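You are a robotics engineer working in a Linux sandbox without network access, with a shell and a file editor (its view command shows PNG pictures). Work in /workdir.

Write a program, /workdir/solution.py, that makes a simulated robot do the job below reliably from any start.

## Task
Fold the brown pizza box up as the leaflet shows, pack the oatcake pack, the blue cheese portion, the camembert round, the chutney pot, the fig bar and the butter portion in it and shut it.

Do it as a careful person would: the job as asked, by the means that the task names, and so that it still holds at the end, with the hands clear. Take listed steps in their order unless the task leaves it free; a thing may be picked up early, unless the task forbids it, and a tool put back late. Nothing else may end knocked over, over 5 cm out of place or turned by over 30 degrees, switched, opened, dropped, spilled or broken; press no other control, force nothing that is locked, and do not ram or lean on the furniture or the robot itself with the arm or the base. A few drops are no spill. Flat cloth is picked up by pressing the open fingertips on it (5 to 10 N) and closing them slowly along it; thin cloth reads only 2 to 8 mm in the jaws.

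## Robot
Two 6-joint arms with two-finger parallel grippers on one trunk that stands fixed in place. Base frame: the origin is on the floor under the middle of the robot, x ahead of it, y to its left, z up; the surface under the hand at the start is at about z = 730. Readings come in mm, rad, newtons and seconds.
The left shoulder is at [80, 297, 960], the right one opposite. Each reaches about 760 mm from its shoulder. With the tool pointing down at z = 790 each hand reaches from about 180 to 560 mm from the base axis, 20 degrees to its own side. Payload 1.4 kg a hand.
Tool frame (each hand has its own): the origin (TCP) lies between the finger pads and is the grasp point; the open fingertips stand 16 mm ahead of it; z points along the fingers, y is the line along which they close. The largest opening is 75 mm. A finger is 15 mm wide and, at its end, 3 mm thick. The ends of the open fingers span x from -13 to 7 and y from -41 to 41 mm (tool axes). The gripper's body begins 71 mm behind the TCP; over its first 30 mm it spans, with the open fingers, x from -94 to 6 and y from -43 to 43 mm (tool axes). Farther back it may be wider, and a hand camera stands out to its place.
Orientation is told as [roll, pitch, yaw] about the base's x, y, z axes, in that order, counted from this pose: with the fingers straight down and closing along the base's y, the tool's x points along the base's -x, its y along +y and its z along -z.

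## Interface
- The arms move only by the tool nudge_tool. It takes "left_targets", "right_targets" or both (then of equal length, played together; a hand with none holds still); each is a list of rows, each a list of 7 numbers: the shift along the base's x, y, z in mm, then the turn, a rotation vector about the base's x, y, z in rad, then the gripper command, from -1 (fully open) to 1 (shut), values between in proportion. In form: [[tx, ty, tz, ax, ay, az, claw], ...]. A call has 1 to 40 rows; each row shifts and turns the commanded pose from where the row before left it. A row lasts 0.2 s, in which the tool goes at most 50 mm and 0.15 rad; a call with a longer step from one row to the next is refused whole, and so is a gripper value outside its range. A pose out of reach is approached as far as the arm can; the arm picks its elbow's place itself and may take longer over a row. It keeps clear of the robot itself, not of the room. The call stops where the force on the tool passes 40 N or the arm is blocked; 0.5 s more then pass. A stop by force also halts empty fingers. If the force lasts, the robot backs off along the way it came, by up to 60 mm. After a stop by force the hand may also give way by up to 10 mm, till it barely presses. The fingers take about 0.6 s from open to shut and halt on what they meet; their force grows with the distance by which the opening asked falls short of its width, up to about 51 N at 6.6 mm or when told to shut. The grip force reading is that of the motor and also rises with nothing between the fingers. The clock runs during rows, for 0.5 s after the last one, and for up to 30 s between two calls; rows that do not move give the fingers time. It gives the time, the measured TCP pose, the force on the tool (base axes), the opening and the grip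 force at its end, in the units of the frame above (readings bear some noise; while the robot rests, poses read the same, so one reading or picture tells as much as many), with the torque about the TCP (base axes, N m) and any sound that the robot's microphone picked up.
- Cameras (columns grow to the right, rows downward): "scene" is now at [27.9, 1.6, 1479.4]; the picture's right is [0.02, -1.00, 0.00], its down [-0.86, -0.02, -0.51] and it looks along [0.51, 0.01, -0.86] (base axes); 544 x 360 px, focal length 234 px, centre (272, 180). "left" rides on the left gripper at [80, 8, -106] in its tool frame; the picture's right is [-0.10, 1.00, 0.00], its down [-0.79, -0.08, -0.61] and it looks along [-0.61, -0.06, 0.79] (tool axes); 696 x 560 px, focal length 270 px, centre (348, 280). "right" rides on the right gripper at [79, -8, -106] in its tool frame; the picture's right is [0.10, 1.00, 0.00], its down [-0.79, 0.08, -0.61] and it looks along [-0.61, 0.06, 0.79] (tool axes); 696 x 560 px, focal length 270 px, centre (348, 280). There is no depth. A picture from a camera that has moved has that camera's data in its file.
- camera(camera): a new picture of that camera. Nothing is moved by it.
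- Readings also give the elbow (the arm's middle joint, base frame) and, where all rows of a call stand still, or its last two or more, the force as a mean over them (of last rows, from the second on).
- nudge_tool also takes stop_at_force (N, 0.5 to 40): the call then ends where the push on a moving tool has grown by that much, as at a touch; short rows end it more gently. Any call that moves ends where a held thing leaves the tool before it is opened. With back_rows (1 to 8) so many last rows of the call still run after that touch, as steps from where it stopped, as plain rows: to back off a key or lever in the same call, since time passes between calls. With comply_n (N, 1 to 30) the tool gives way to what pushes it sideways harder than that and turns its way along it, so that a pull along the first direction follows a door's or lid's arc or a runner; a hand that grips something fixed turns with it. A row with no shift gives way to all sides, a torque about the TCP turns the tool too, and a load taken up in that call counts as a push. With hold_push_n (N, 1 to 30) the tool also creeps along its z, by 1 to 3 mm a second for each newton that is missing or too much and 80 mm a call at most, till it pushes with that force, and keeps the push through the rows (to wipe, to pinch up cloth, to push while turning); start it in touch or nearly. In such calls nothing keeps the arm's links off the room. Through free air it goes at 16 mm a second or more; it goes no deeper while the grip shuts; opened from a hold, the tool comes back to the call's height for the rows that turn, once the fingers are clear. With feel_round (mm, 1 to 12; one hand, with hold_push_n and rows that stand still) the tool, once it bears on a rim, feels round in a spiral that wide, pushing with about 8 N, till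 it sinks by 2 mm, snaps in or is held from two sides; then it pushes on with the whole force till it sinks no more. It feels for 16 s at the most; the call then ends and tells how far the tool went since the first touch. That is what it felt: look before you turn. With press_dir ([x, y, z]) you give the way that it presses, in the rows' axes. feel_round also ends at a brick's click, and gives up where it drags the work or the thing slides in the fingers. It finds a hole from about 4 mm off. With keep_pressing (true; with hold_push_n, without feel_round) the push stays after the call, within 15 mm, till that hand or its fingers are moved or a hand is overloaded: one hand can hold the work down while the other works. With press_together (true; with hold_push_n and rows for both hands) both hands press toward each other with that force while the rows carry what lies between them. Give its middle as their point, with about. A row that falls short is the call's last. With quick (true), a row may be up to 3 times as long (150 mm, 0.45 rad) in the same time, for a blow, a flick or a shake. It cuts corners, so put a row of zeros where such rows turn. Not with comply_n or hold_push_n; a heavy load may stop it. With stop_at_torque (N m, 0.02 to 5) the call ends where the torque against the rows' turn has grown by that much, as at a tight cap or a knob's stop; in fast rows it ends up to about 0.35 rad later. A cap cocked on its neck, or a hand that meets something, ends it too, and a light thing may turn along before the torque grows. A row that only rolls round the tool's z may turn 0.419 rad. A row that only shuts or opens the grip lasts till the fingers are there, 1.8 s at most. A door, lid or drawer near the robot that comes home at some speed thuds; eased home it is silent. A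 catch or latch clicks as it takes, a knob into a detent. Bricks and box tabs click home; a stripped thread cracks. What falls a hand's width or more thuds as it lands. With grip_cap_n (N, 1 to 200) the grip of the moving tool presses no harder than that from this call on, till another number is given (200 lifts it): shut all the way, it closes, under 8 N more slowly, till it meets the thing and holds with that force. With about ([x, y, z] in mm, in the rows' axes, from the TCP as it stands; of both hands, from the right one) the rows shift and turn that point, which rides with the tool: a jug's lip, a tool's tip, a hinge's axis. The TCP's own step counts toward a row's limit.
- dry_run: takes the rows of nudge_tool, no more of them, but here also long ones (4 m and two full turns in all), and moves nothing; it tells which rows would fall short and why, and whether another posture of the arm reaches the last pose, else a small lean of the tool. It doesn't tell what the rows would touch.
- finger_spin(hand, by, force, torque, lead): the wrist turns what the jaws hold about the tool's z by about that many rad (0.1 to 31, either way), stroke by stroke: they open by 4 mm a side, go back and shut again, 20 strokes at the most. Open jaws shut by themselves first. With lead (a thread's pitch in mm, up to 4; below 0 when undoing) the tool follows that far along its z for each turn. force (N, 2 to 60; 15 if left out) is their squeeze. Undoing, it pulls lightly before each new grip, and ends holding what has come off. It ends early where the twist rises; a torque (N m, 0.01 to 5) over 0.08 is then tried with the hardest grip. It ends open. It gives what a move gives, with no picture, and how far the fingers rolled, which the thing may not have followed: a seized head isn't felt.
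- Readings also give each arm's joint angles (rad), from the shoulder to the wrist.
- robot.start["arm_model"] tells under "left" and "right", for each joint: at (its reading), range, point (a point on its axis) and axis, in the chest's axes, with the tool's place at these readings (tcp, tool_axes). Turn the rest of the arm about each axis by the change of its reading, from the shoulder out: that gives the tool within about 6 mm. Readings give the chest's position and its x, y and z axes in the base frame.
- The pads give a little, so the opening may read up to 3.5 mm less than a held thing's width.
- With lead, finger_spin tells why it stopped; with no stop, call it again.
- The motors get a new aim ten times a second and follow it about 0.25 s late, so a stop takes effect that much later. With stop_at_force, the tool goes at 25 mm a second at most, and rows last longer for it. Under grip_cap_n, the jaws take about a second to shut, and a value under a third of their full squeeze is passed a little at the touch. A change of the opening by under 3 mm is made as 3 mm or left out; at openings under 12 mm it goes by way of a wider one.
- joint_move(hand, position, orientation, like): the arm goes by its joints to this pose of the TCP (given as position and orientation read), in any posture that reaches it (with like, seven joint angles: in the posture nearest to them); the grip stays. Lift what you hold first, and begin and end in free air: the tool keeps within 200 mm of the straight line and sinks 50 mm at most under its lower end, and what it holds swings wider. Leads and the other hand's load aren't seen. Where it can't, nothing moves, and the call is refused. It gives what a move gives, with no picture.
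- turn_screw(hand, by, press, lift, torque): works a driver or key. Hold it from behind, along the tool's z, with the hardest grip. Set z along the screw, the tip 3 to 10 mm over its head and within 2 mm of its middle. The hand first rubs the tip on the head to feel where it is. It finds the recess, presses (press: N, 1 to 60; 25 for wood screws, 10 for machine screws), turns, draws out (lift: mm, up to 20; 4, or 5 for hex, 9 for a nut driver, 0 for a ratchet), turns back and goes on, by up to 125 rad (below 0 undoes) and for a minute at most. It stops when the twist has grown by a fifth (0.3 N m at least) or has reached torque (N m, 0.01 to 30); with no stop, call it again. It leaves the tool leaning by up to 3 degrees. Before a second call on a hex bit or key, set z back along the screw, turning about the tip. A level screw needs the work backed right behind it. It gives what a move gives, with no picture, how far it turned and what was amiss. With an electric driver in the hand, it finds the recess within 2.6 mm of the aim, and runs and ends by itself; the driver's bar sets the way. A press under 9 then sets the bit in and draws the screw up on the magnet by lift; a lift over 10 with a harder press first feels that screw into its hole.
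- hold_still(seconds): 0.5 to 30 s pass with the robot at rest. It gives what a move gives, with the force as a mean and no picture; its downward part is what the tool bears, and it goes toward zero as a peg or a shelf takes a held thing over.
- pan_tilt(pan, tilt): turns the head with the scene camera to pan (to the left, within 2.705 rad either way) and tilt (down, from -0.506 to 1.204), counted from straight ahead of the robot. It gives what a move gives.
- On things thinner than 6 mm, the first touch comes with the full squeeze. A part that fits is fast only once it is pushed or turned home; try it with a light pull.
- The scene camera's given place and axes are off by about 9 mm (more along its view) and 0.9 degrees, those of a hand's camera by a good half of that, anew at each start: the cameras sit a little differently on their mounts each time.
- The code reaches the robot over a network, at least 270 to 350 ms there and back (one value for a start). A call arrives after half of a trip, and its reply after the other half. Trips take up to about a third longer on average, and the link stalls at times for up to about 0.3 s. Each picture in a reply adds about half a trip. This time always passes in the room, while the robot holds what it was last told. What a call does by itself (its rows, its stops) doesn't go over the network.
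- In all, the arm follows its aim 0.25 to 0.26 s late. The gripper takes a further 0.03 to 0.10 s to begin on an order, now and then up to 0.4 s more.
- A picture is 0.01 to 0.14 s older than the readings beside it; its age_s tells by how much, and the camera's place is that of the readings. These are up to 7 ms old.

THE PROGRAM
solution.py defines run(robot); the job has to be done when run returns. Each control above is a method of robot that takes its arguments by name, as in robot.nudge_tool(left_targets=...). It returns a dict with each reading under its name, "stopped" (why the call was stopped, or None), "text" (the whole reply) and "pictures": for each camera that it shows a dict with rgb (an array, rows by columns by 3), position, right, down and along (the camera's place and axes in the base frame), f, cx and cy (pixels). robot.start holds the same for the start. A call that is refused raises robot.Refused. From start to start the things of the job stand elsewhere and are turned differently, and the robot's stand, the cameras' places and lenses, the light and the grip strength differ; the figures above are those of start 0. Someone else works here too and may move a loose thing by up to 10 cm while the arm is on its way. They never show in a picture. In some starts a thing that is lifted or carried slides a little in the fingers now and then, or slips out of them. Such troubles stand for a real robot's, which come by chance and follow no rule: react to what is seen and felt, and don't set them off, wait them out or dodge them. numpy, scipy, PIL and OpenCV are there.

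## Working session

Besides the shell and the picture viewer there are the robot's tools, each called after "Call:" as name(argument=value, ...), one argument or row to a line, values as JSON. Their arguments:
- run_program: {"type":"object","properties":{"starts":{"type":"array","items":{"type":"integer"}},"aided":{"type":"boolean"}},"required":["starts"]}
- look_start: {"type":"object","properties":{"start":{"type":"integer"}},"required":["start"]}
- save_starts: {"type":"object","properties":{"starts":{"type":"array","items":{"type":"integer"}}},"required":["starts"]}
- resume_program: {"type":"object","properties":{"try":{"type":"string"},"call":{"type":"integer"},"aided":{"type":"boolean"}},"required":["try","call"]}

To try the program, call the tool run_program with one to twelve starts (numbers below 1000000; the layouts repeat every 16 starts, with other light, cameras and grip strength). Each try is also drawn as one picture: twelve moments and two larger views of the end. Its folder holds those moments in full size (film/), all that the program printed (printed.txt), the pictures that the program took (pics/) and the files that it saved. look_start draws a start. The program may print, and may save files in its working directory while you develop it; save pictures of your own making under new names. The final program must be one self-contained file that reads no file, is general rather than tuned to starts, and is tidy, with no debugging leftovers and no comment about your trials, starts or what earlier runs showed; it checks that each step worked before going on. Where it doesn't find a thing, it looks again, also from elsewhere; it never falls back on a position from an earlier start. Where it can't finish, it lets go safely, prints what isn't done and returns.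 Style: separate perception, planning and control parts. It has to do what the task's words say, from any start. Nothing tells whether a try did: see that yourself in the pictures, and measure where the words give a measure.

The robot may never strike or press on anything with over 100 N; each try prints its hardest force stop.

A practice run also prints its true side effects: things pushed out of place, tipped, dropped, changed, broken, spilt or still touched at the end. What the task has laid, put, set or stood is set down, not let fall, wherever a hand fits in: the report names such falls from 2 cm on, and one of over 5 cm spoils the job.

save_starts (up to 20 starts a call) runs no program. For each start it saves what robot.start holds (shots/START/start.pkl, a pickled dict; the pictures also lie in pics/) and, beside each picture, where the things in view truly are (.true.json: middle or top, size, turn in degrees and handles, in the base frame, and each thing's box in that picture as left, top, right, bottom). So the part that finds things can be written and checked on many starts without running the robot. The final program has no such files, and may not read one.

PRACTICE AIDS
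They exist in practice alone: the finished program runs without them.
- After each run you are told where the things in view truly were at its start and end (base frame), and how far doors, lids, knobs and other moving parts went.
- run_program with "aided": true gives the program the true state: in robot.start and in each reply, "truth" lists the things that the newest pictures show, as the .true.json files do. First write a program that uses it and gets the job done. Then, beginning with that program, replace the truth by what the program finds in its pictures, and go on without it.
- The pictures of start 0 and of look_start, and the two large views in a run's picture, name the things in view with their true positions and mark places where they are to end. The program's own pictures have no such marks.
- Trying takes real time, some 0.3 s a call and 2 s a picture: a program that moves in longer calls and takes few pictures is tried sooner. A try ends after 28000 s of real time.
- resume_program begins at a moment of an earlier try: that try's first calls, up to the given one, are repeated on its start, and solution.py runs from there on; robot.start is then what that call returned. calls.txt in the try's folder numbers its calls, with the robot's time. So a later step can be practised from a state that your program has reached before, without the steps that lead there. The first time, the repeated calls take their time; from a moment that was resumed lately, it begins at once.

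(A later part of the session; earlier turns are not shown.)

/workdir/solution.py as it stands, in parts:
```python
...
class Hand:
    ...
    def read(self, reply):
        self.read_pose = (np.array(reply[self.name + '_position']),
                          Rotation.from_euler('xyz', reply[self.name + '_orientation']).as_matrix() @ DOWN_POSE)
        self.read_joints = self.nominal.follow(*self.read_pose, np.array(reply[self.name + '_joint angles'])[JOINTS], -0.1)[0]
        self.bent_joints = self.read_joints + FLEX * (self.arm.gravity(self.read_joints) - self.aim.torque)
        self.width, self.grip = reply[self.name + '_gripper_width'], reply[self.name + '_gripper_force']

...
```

View /tmp/end_a.png

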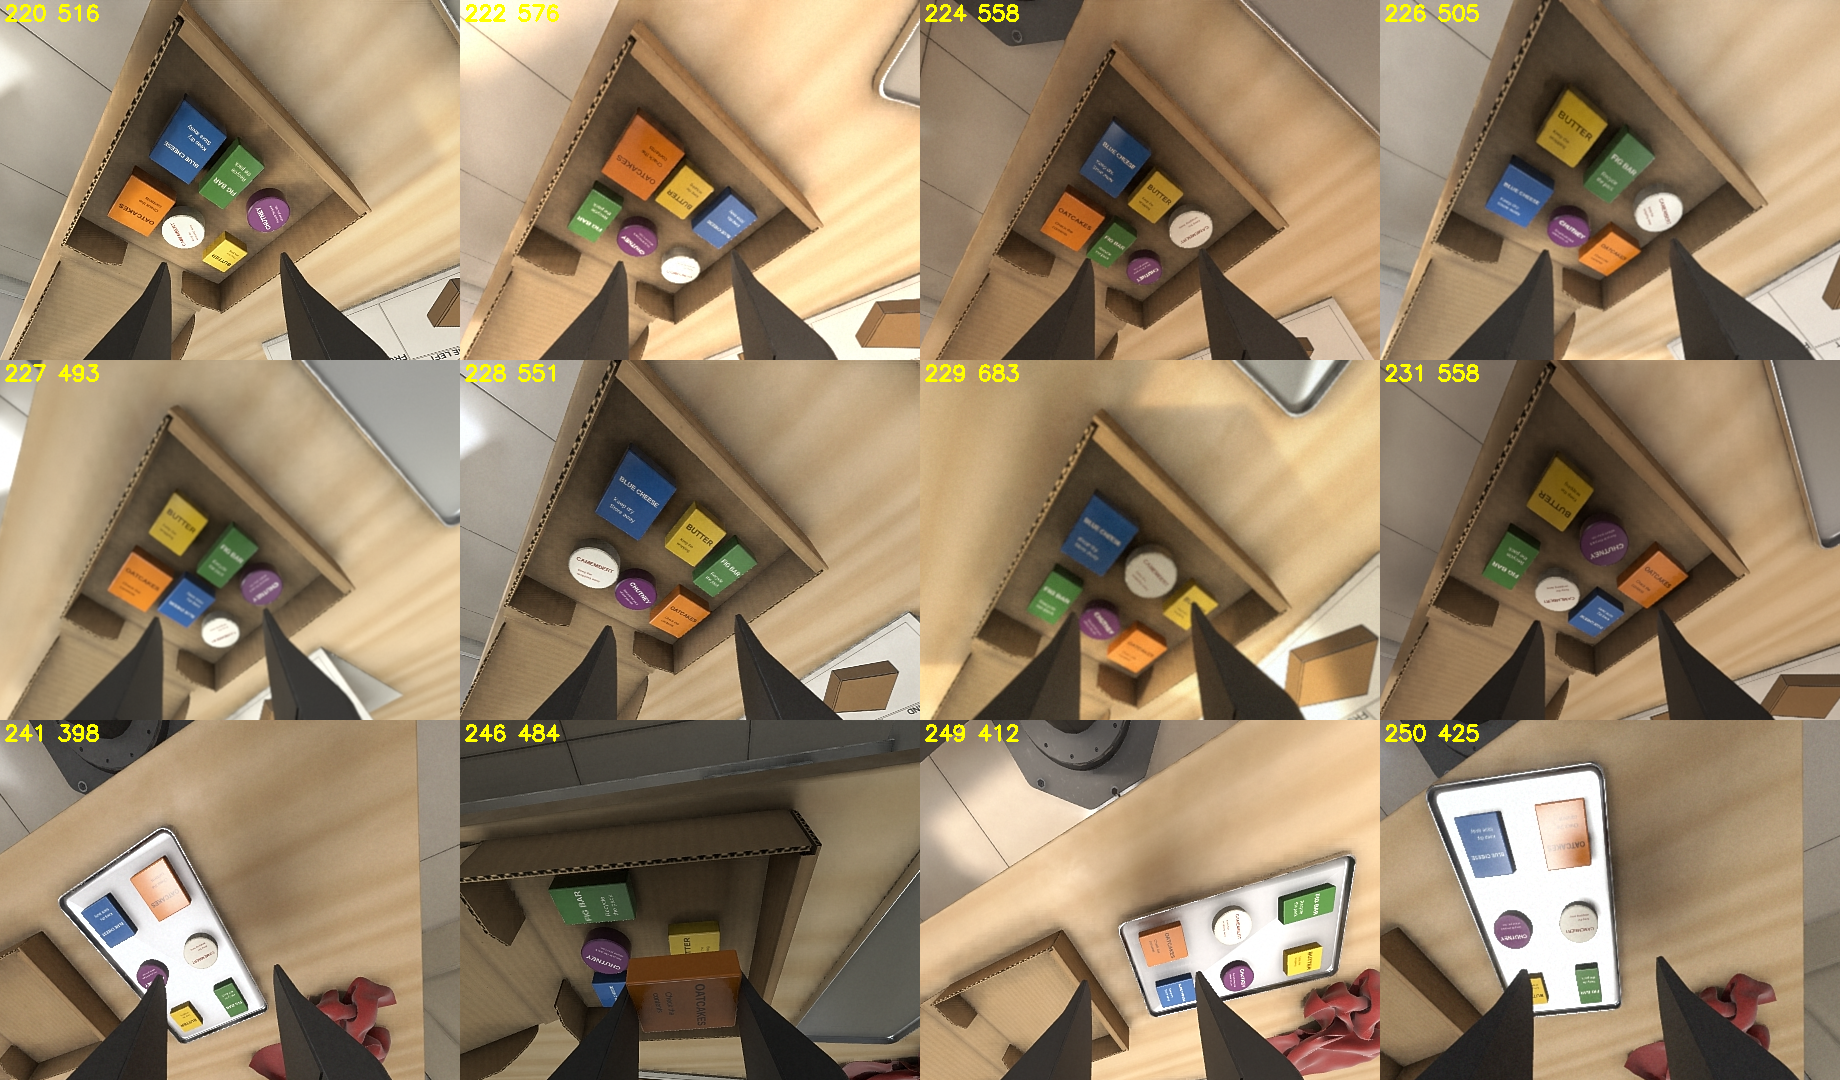

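View /tmp/end_b.png

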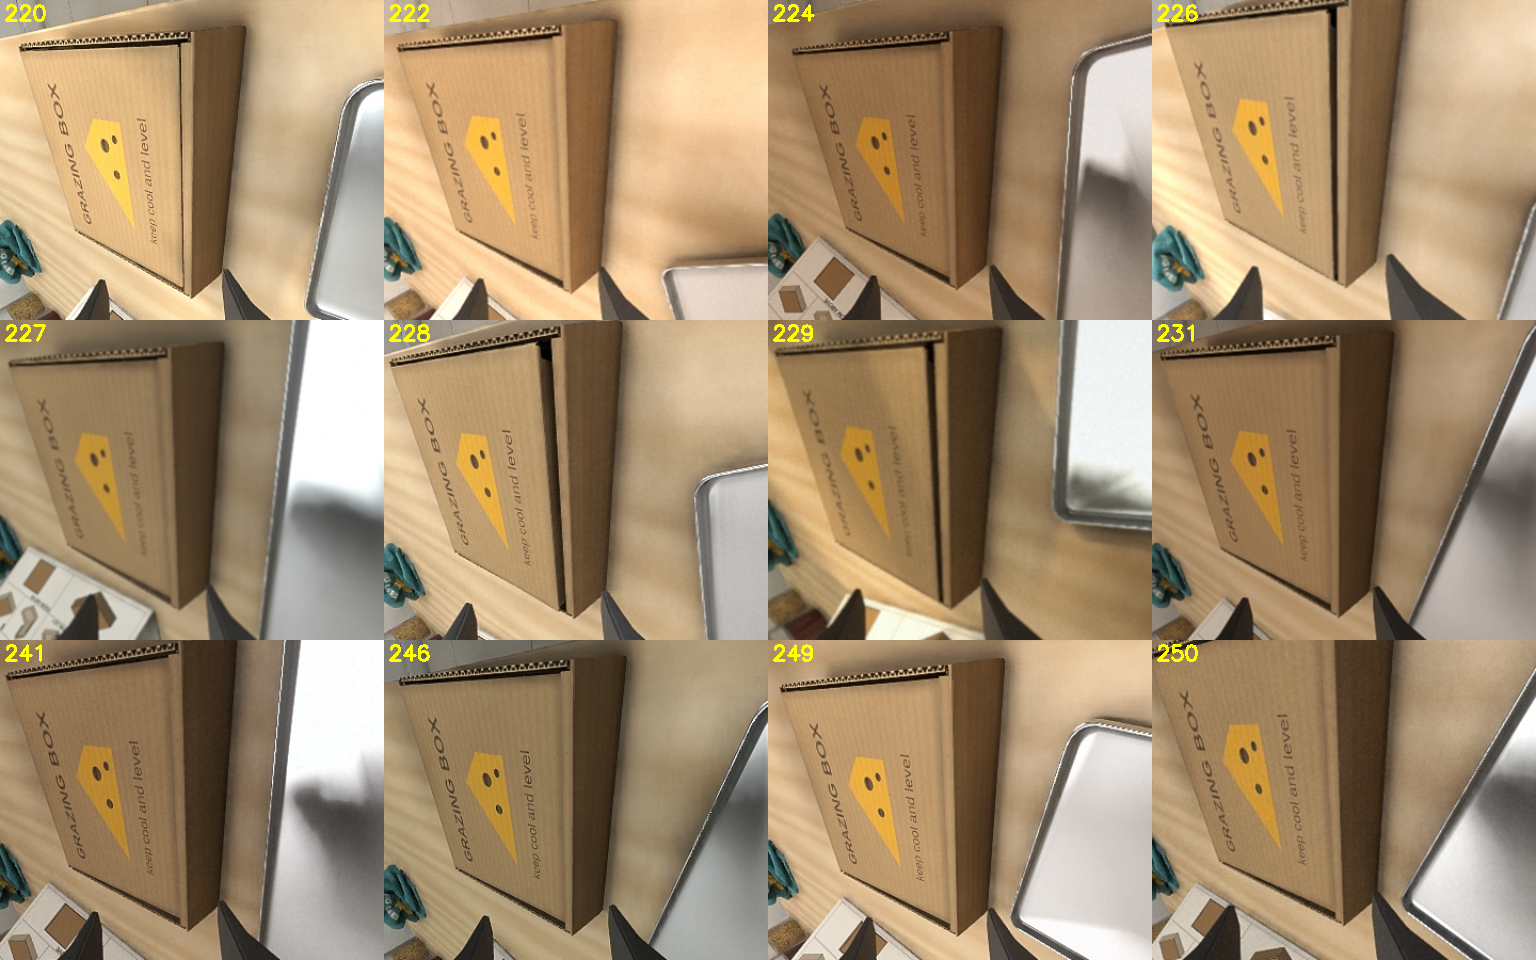

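```bash
cd /workdir; python3 - <<'E'
import glob,json,cv2,numpy as np
A=[]
for n in ('241','246','249','250','228','222'):
    ps=sorted(glob.glob(f'runs/074_start{n}/pics/*_left.png'))
    p=ps[-3]
    t=cv2.resize(cv2.imread(p)[:400,60:580],(520,400)); cv2.putText(t,n+' '+p[-12:-9],(4,20),0,.7,(0,255,255),2); A.append(t)
cv2.imwrite('/tmp/v.png',np.vstack([np.hstack(A[i:i+3]) for i in (0,3)]))
for d in sorted(glob.glob('runs/074_start*')):
    print(d[-3:], open(d+'/printed.txt').read().strip()[:200], len(glob.glob(d+'/pics/*_left.png')))
E
cmp solution.py runs/074_start241/solution.py && echo same; grep -n "open(\|pickle\|truth\|import " solution.py; python3 -m pyflakes solution.py 2>/dev/null | head
```

```text
220 The box is folded, packed and shut. 24
222 The box is folded, packed and shut. 44
224 The box is folded, packed and shut. 32
226 The box is folded, packed and shut. 24
227 The box is folded, packed and shut. 31
228 The box is folded, packed and shut. 23
229 The box is folded, packed and shut. 28
231 The box is folded, packed and shut. 23
241 The box is folded, packed and shut. 17
246 The box is folded, packed and shut. 22
249 The box is folded, packed and shut. 22
250 The box is folded, packed and shut. 17
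same
7:import copy
8:import re
9:from contextlib import suppress
10:from types import SimpleNamespace
12:import cv2
13:import numpy as np
14:from scipy.ndimage import gaussian_filter1d, uniform_filter1d
15:from scipy.optimize import linear_sum_assignment
16:from scipy.spatial.transform import Rotation
```

View /tmp/v.png

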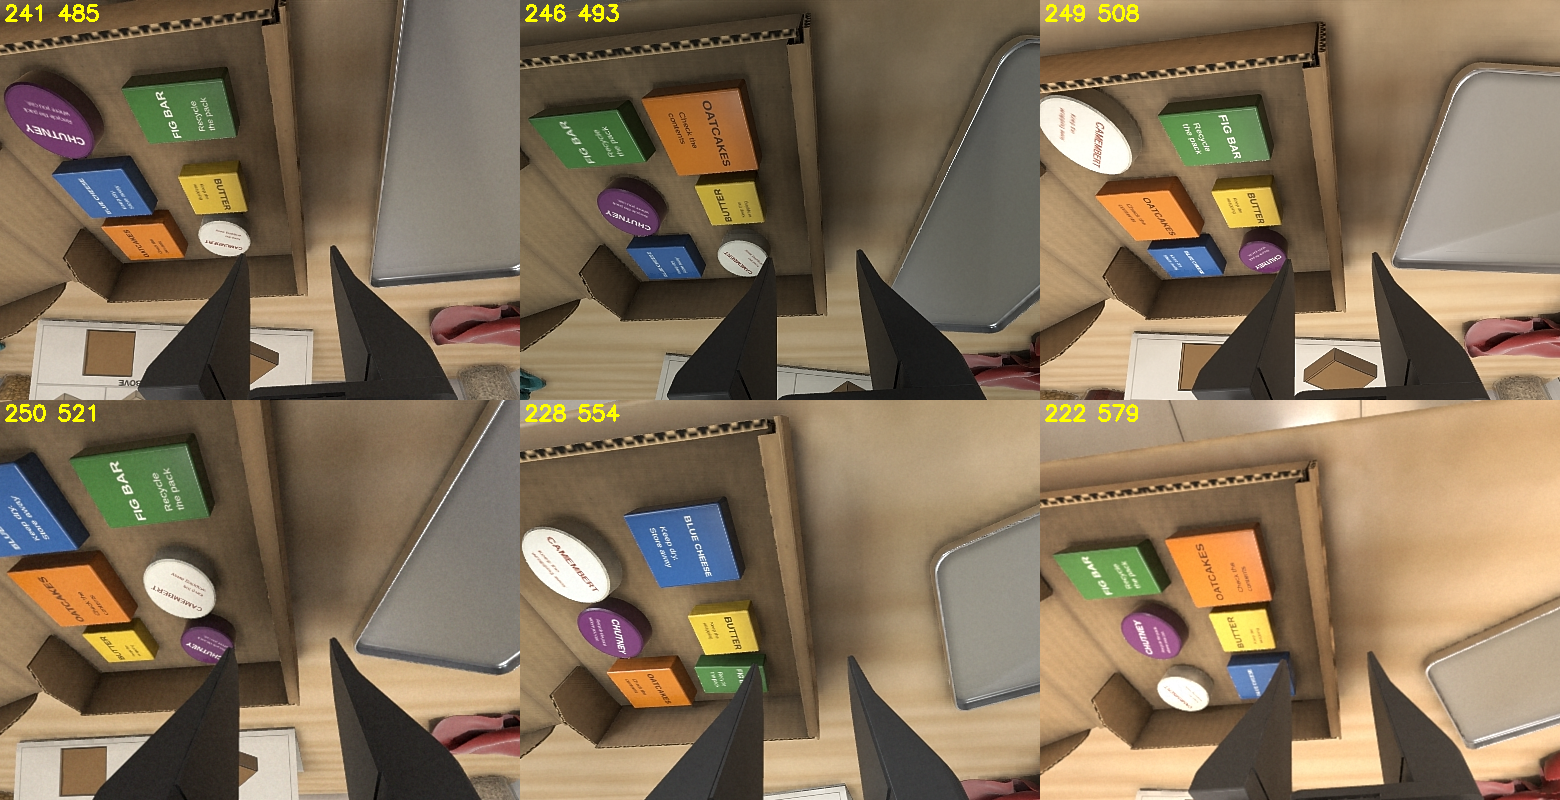

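```bash
cd /workdir; python3 - <<'E'
import glob,json,cv2,numpy as np,os
rows=[]
for n in ('222','224','227'):
    ps=sorted(glob.glob(f'runs/074_start{n}/pics/*.png'))
    last=int(os.path.basename(ps[-1])[:3])
    ls=[p for p in ps if '_left' in p]
    first=[p for p in ls if int(os.path.basename(p)[:3])>last-(200 if n=='222' else 150)][0]
    sel=[p for p in ps if p>=first][:-3]
    T=[]
    for p in sel:
        t=cv2.resize(cv2.imread(p)[:400,100:600],(190,152)); cv2.putText(t,n+' '+os.path.basename(p)[:5],(2,12),0,.4,(0,0,255),1); T.append(t)
    T+=[T[0]*0]*(-len(T)%10)
    rows+=[np.hstack(T[i:i+10]) for i in range(0,len(T),10)]
cv2.imwrite('/tmp/v.png',np.vstack(rows)); print(len(rows))
E
```

```text
10
```

View /tmp/v.png

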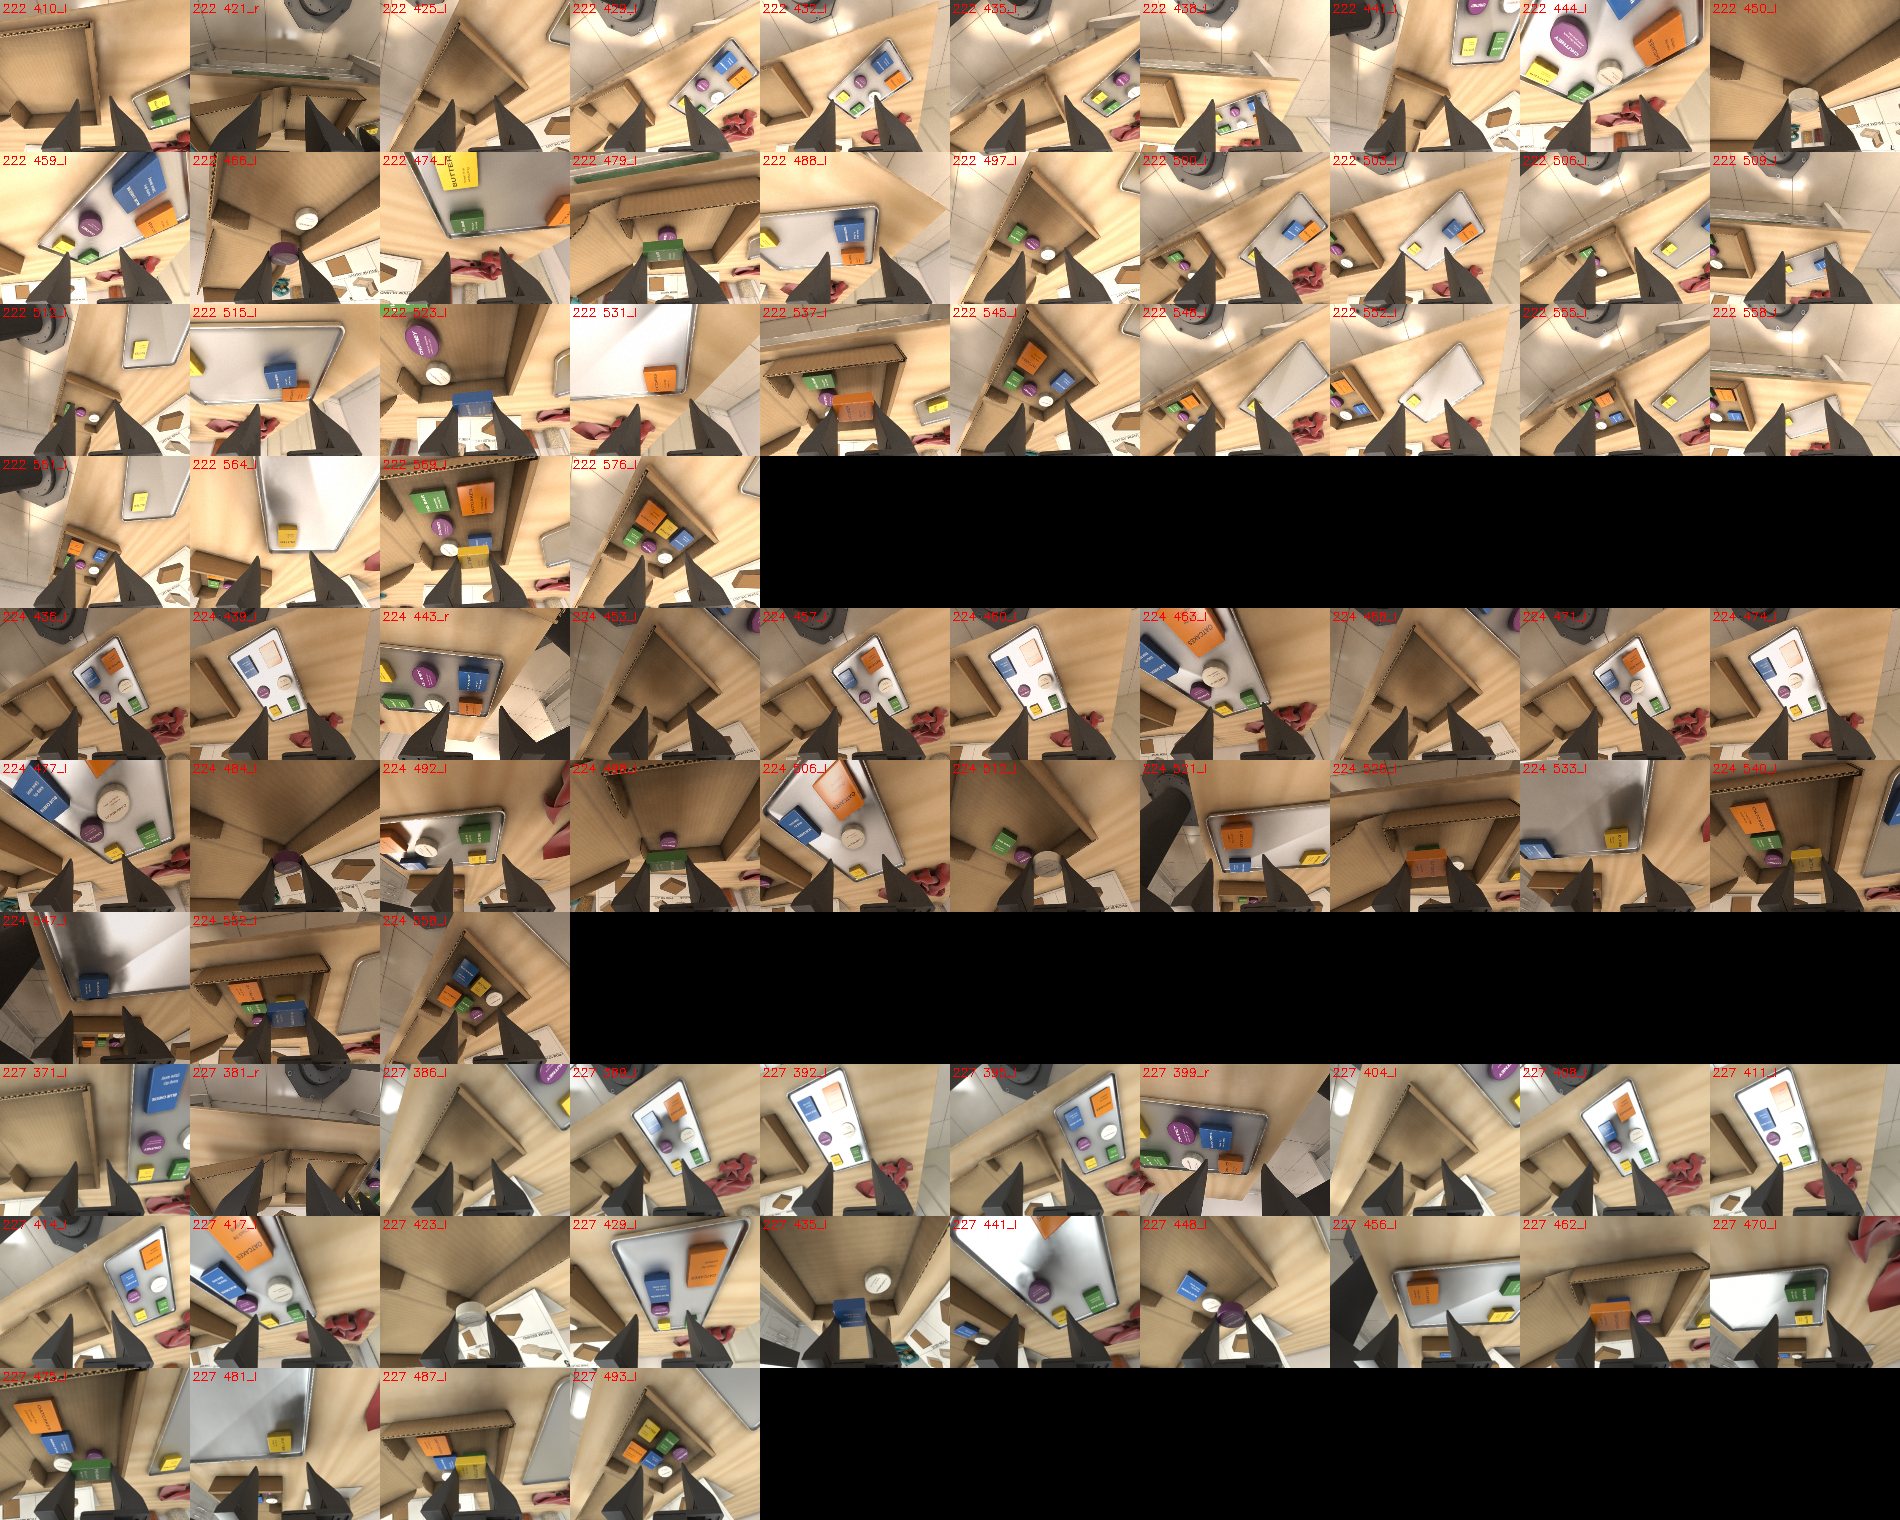

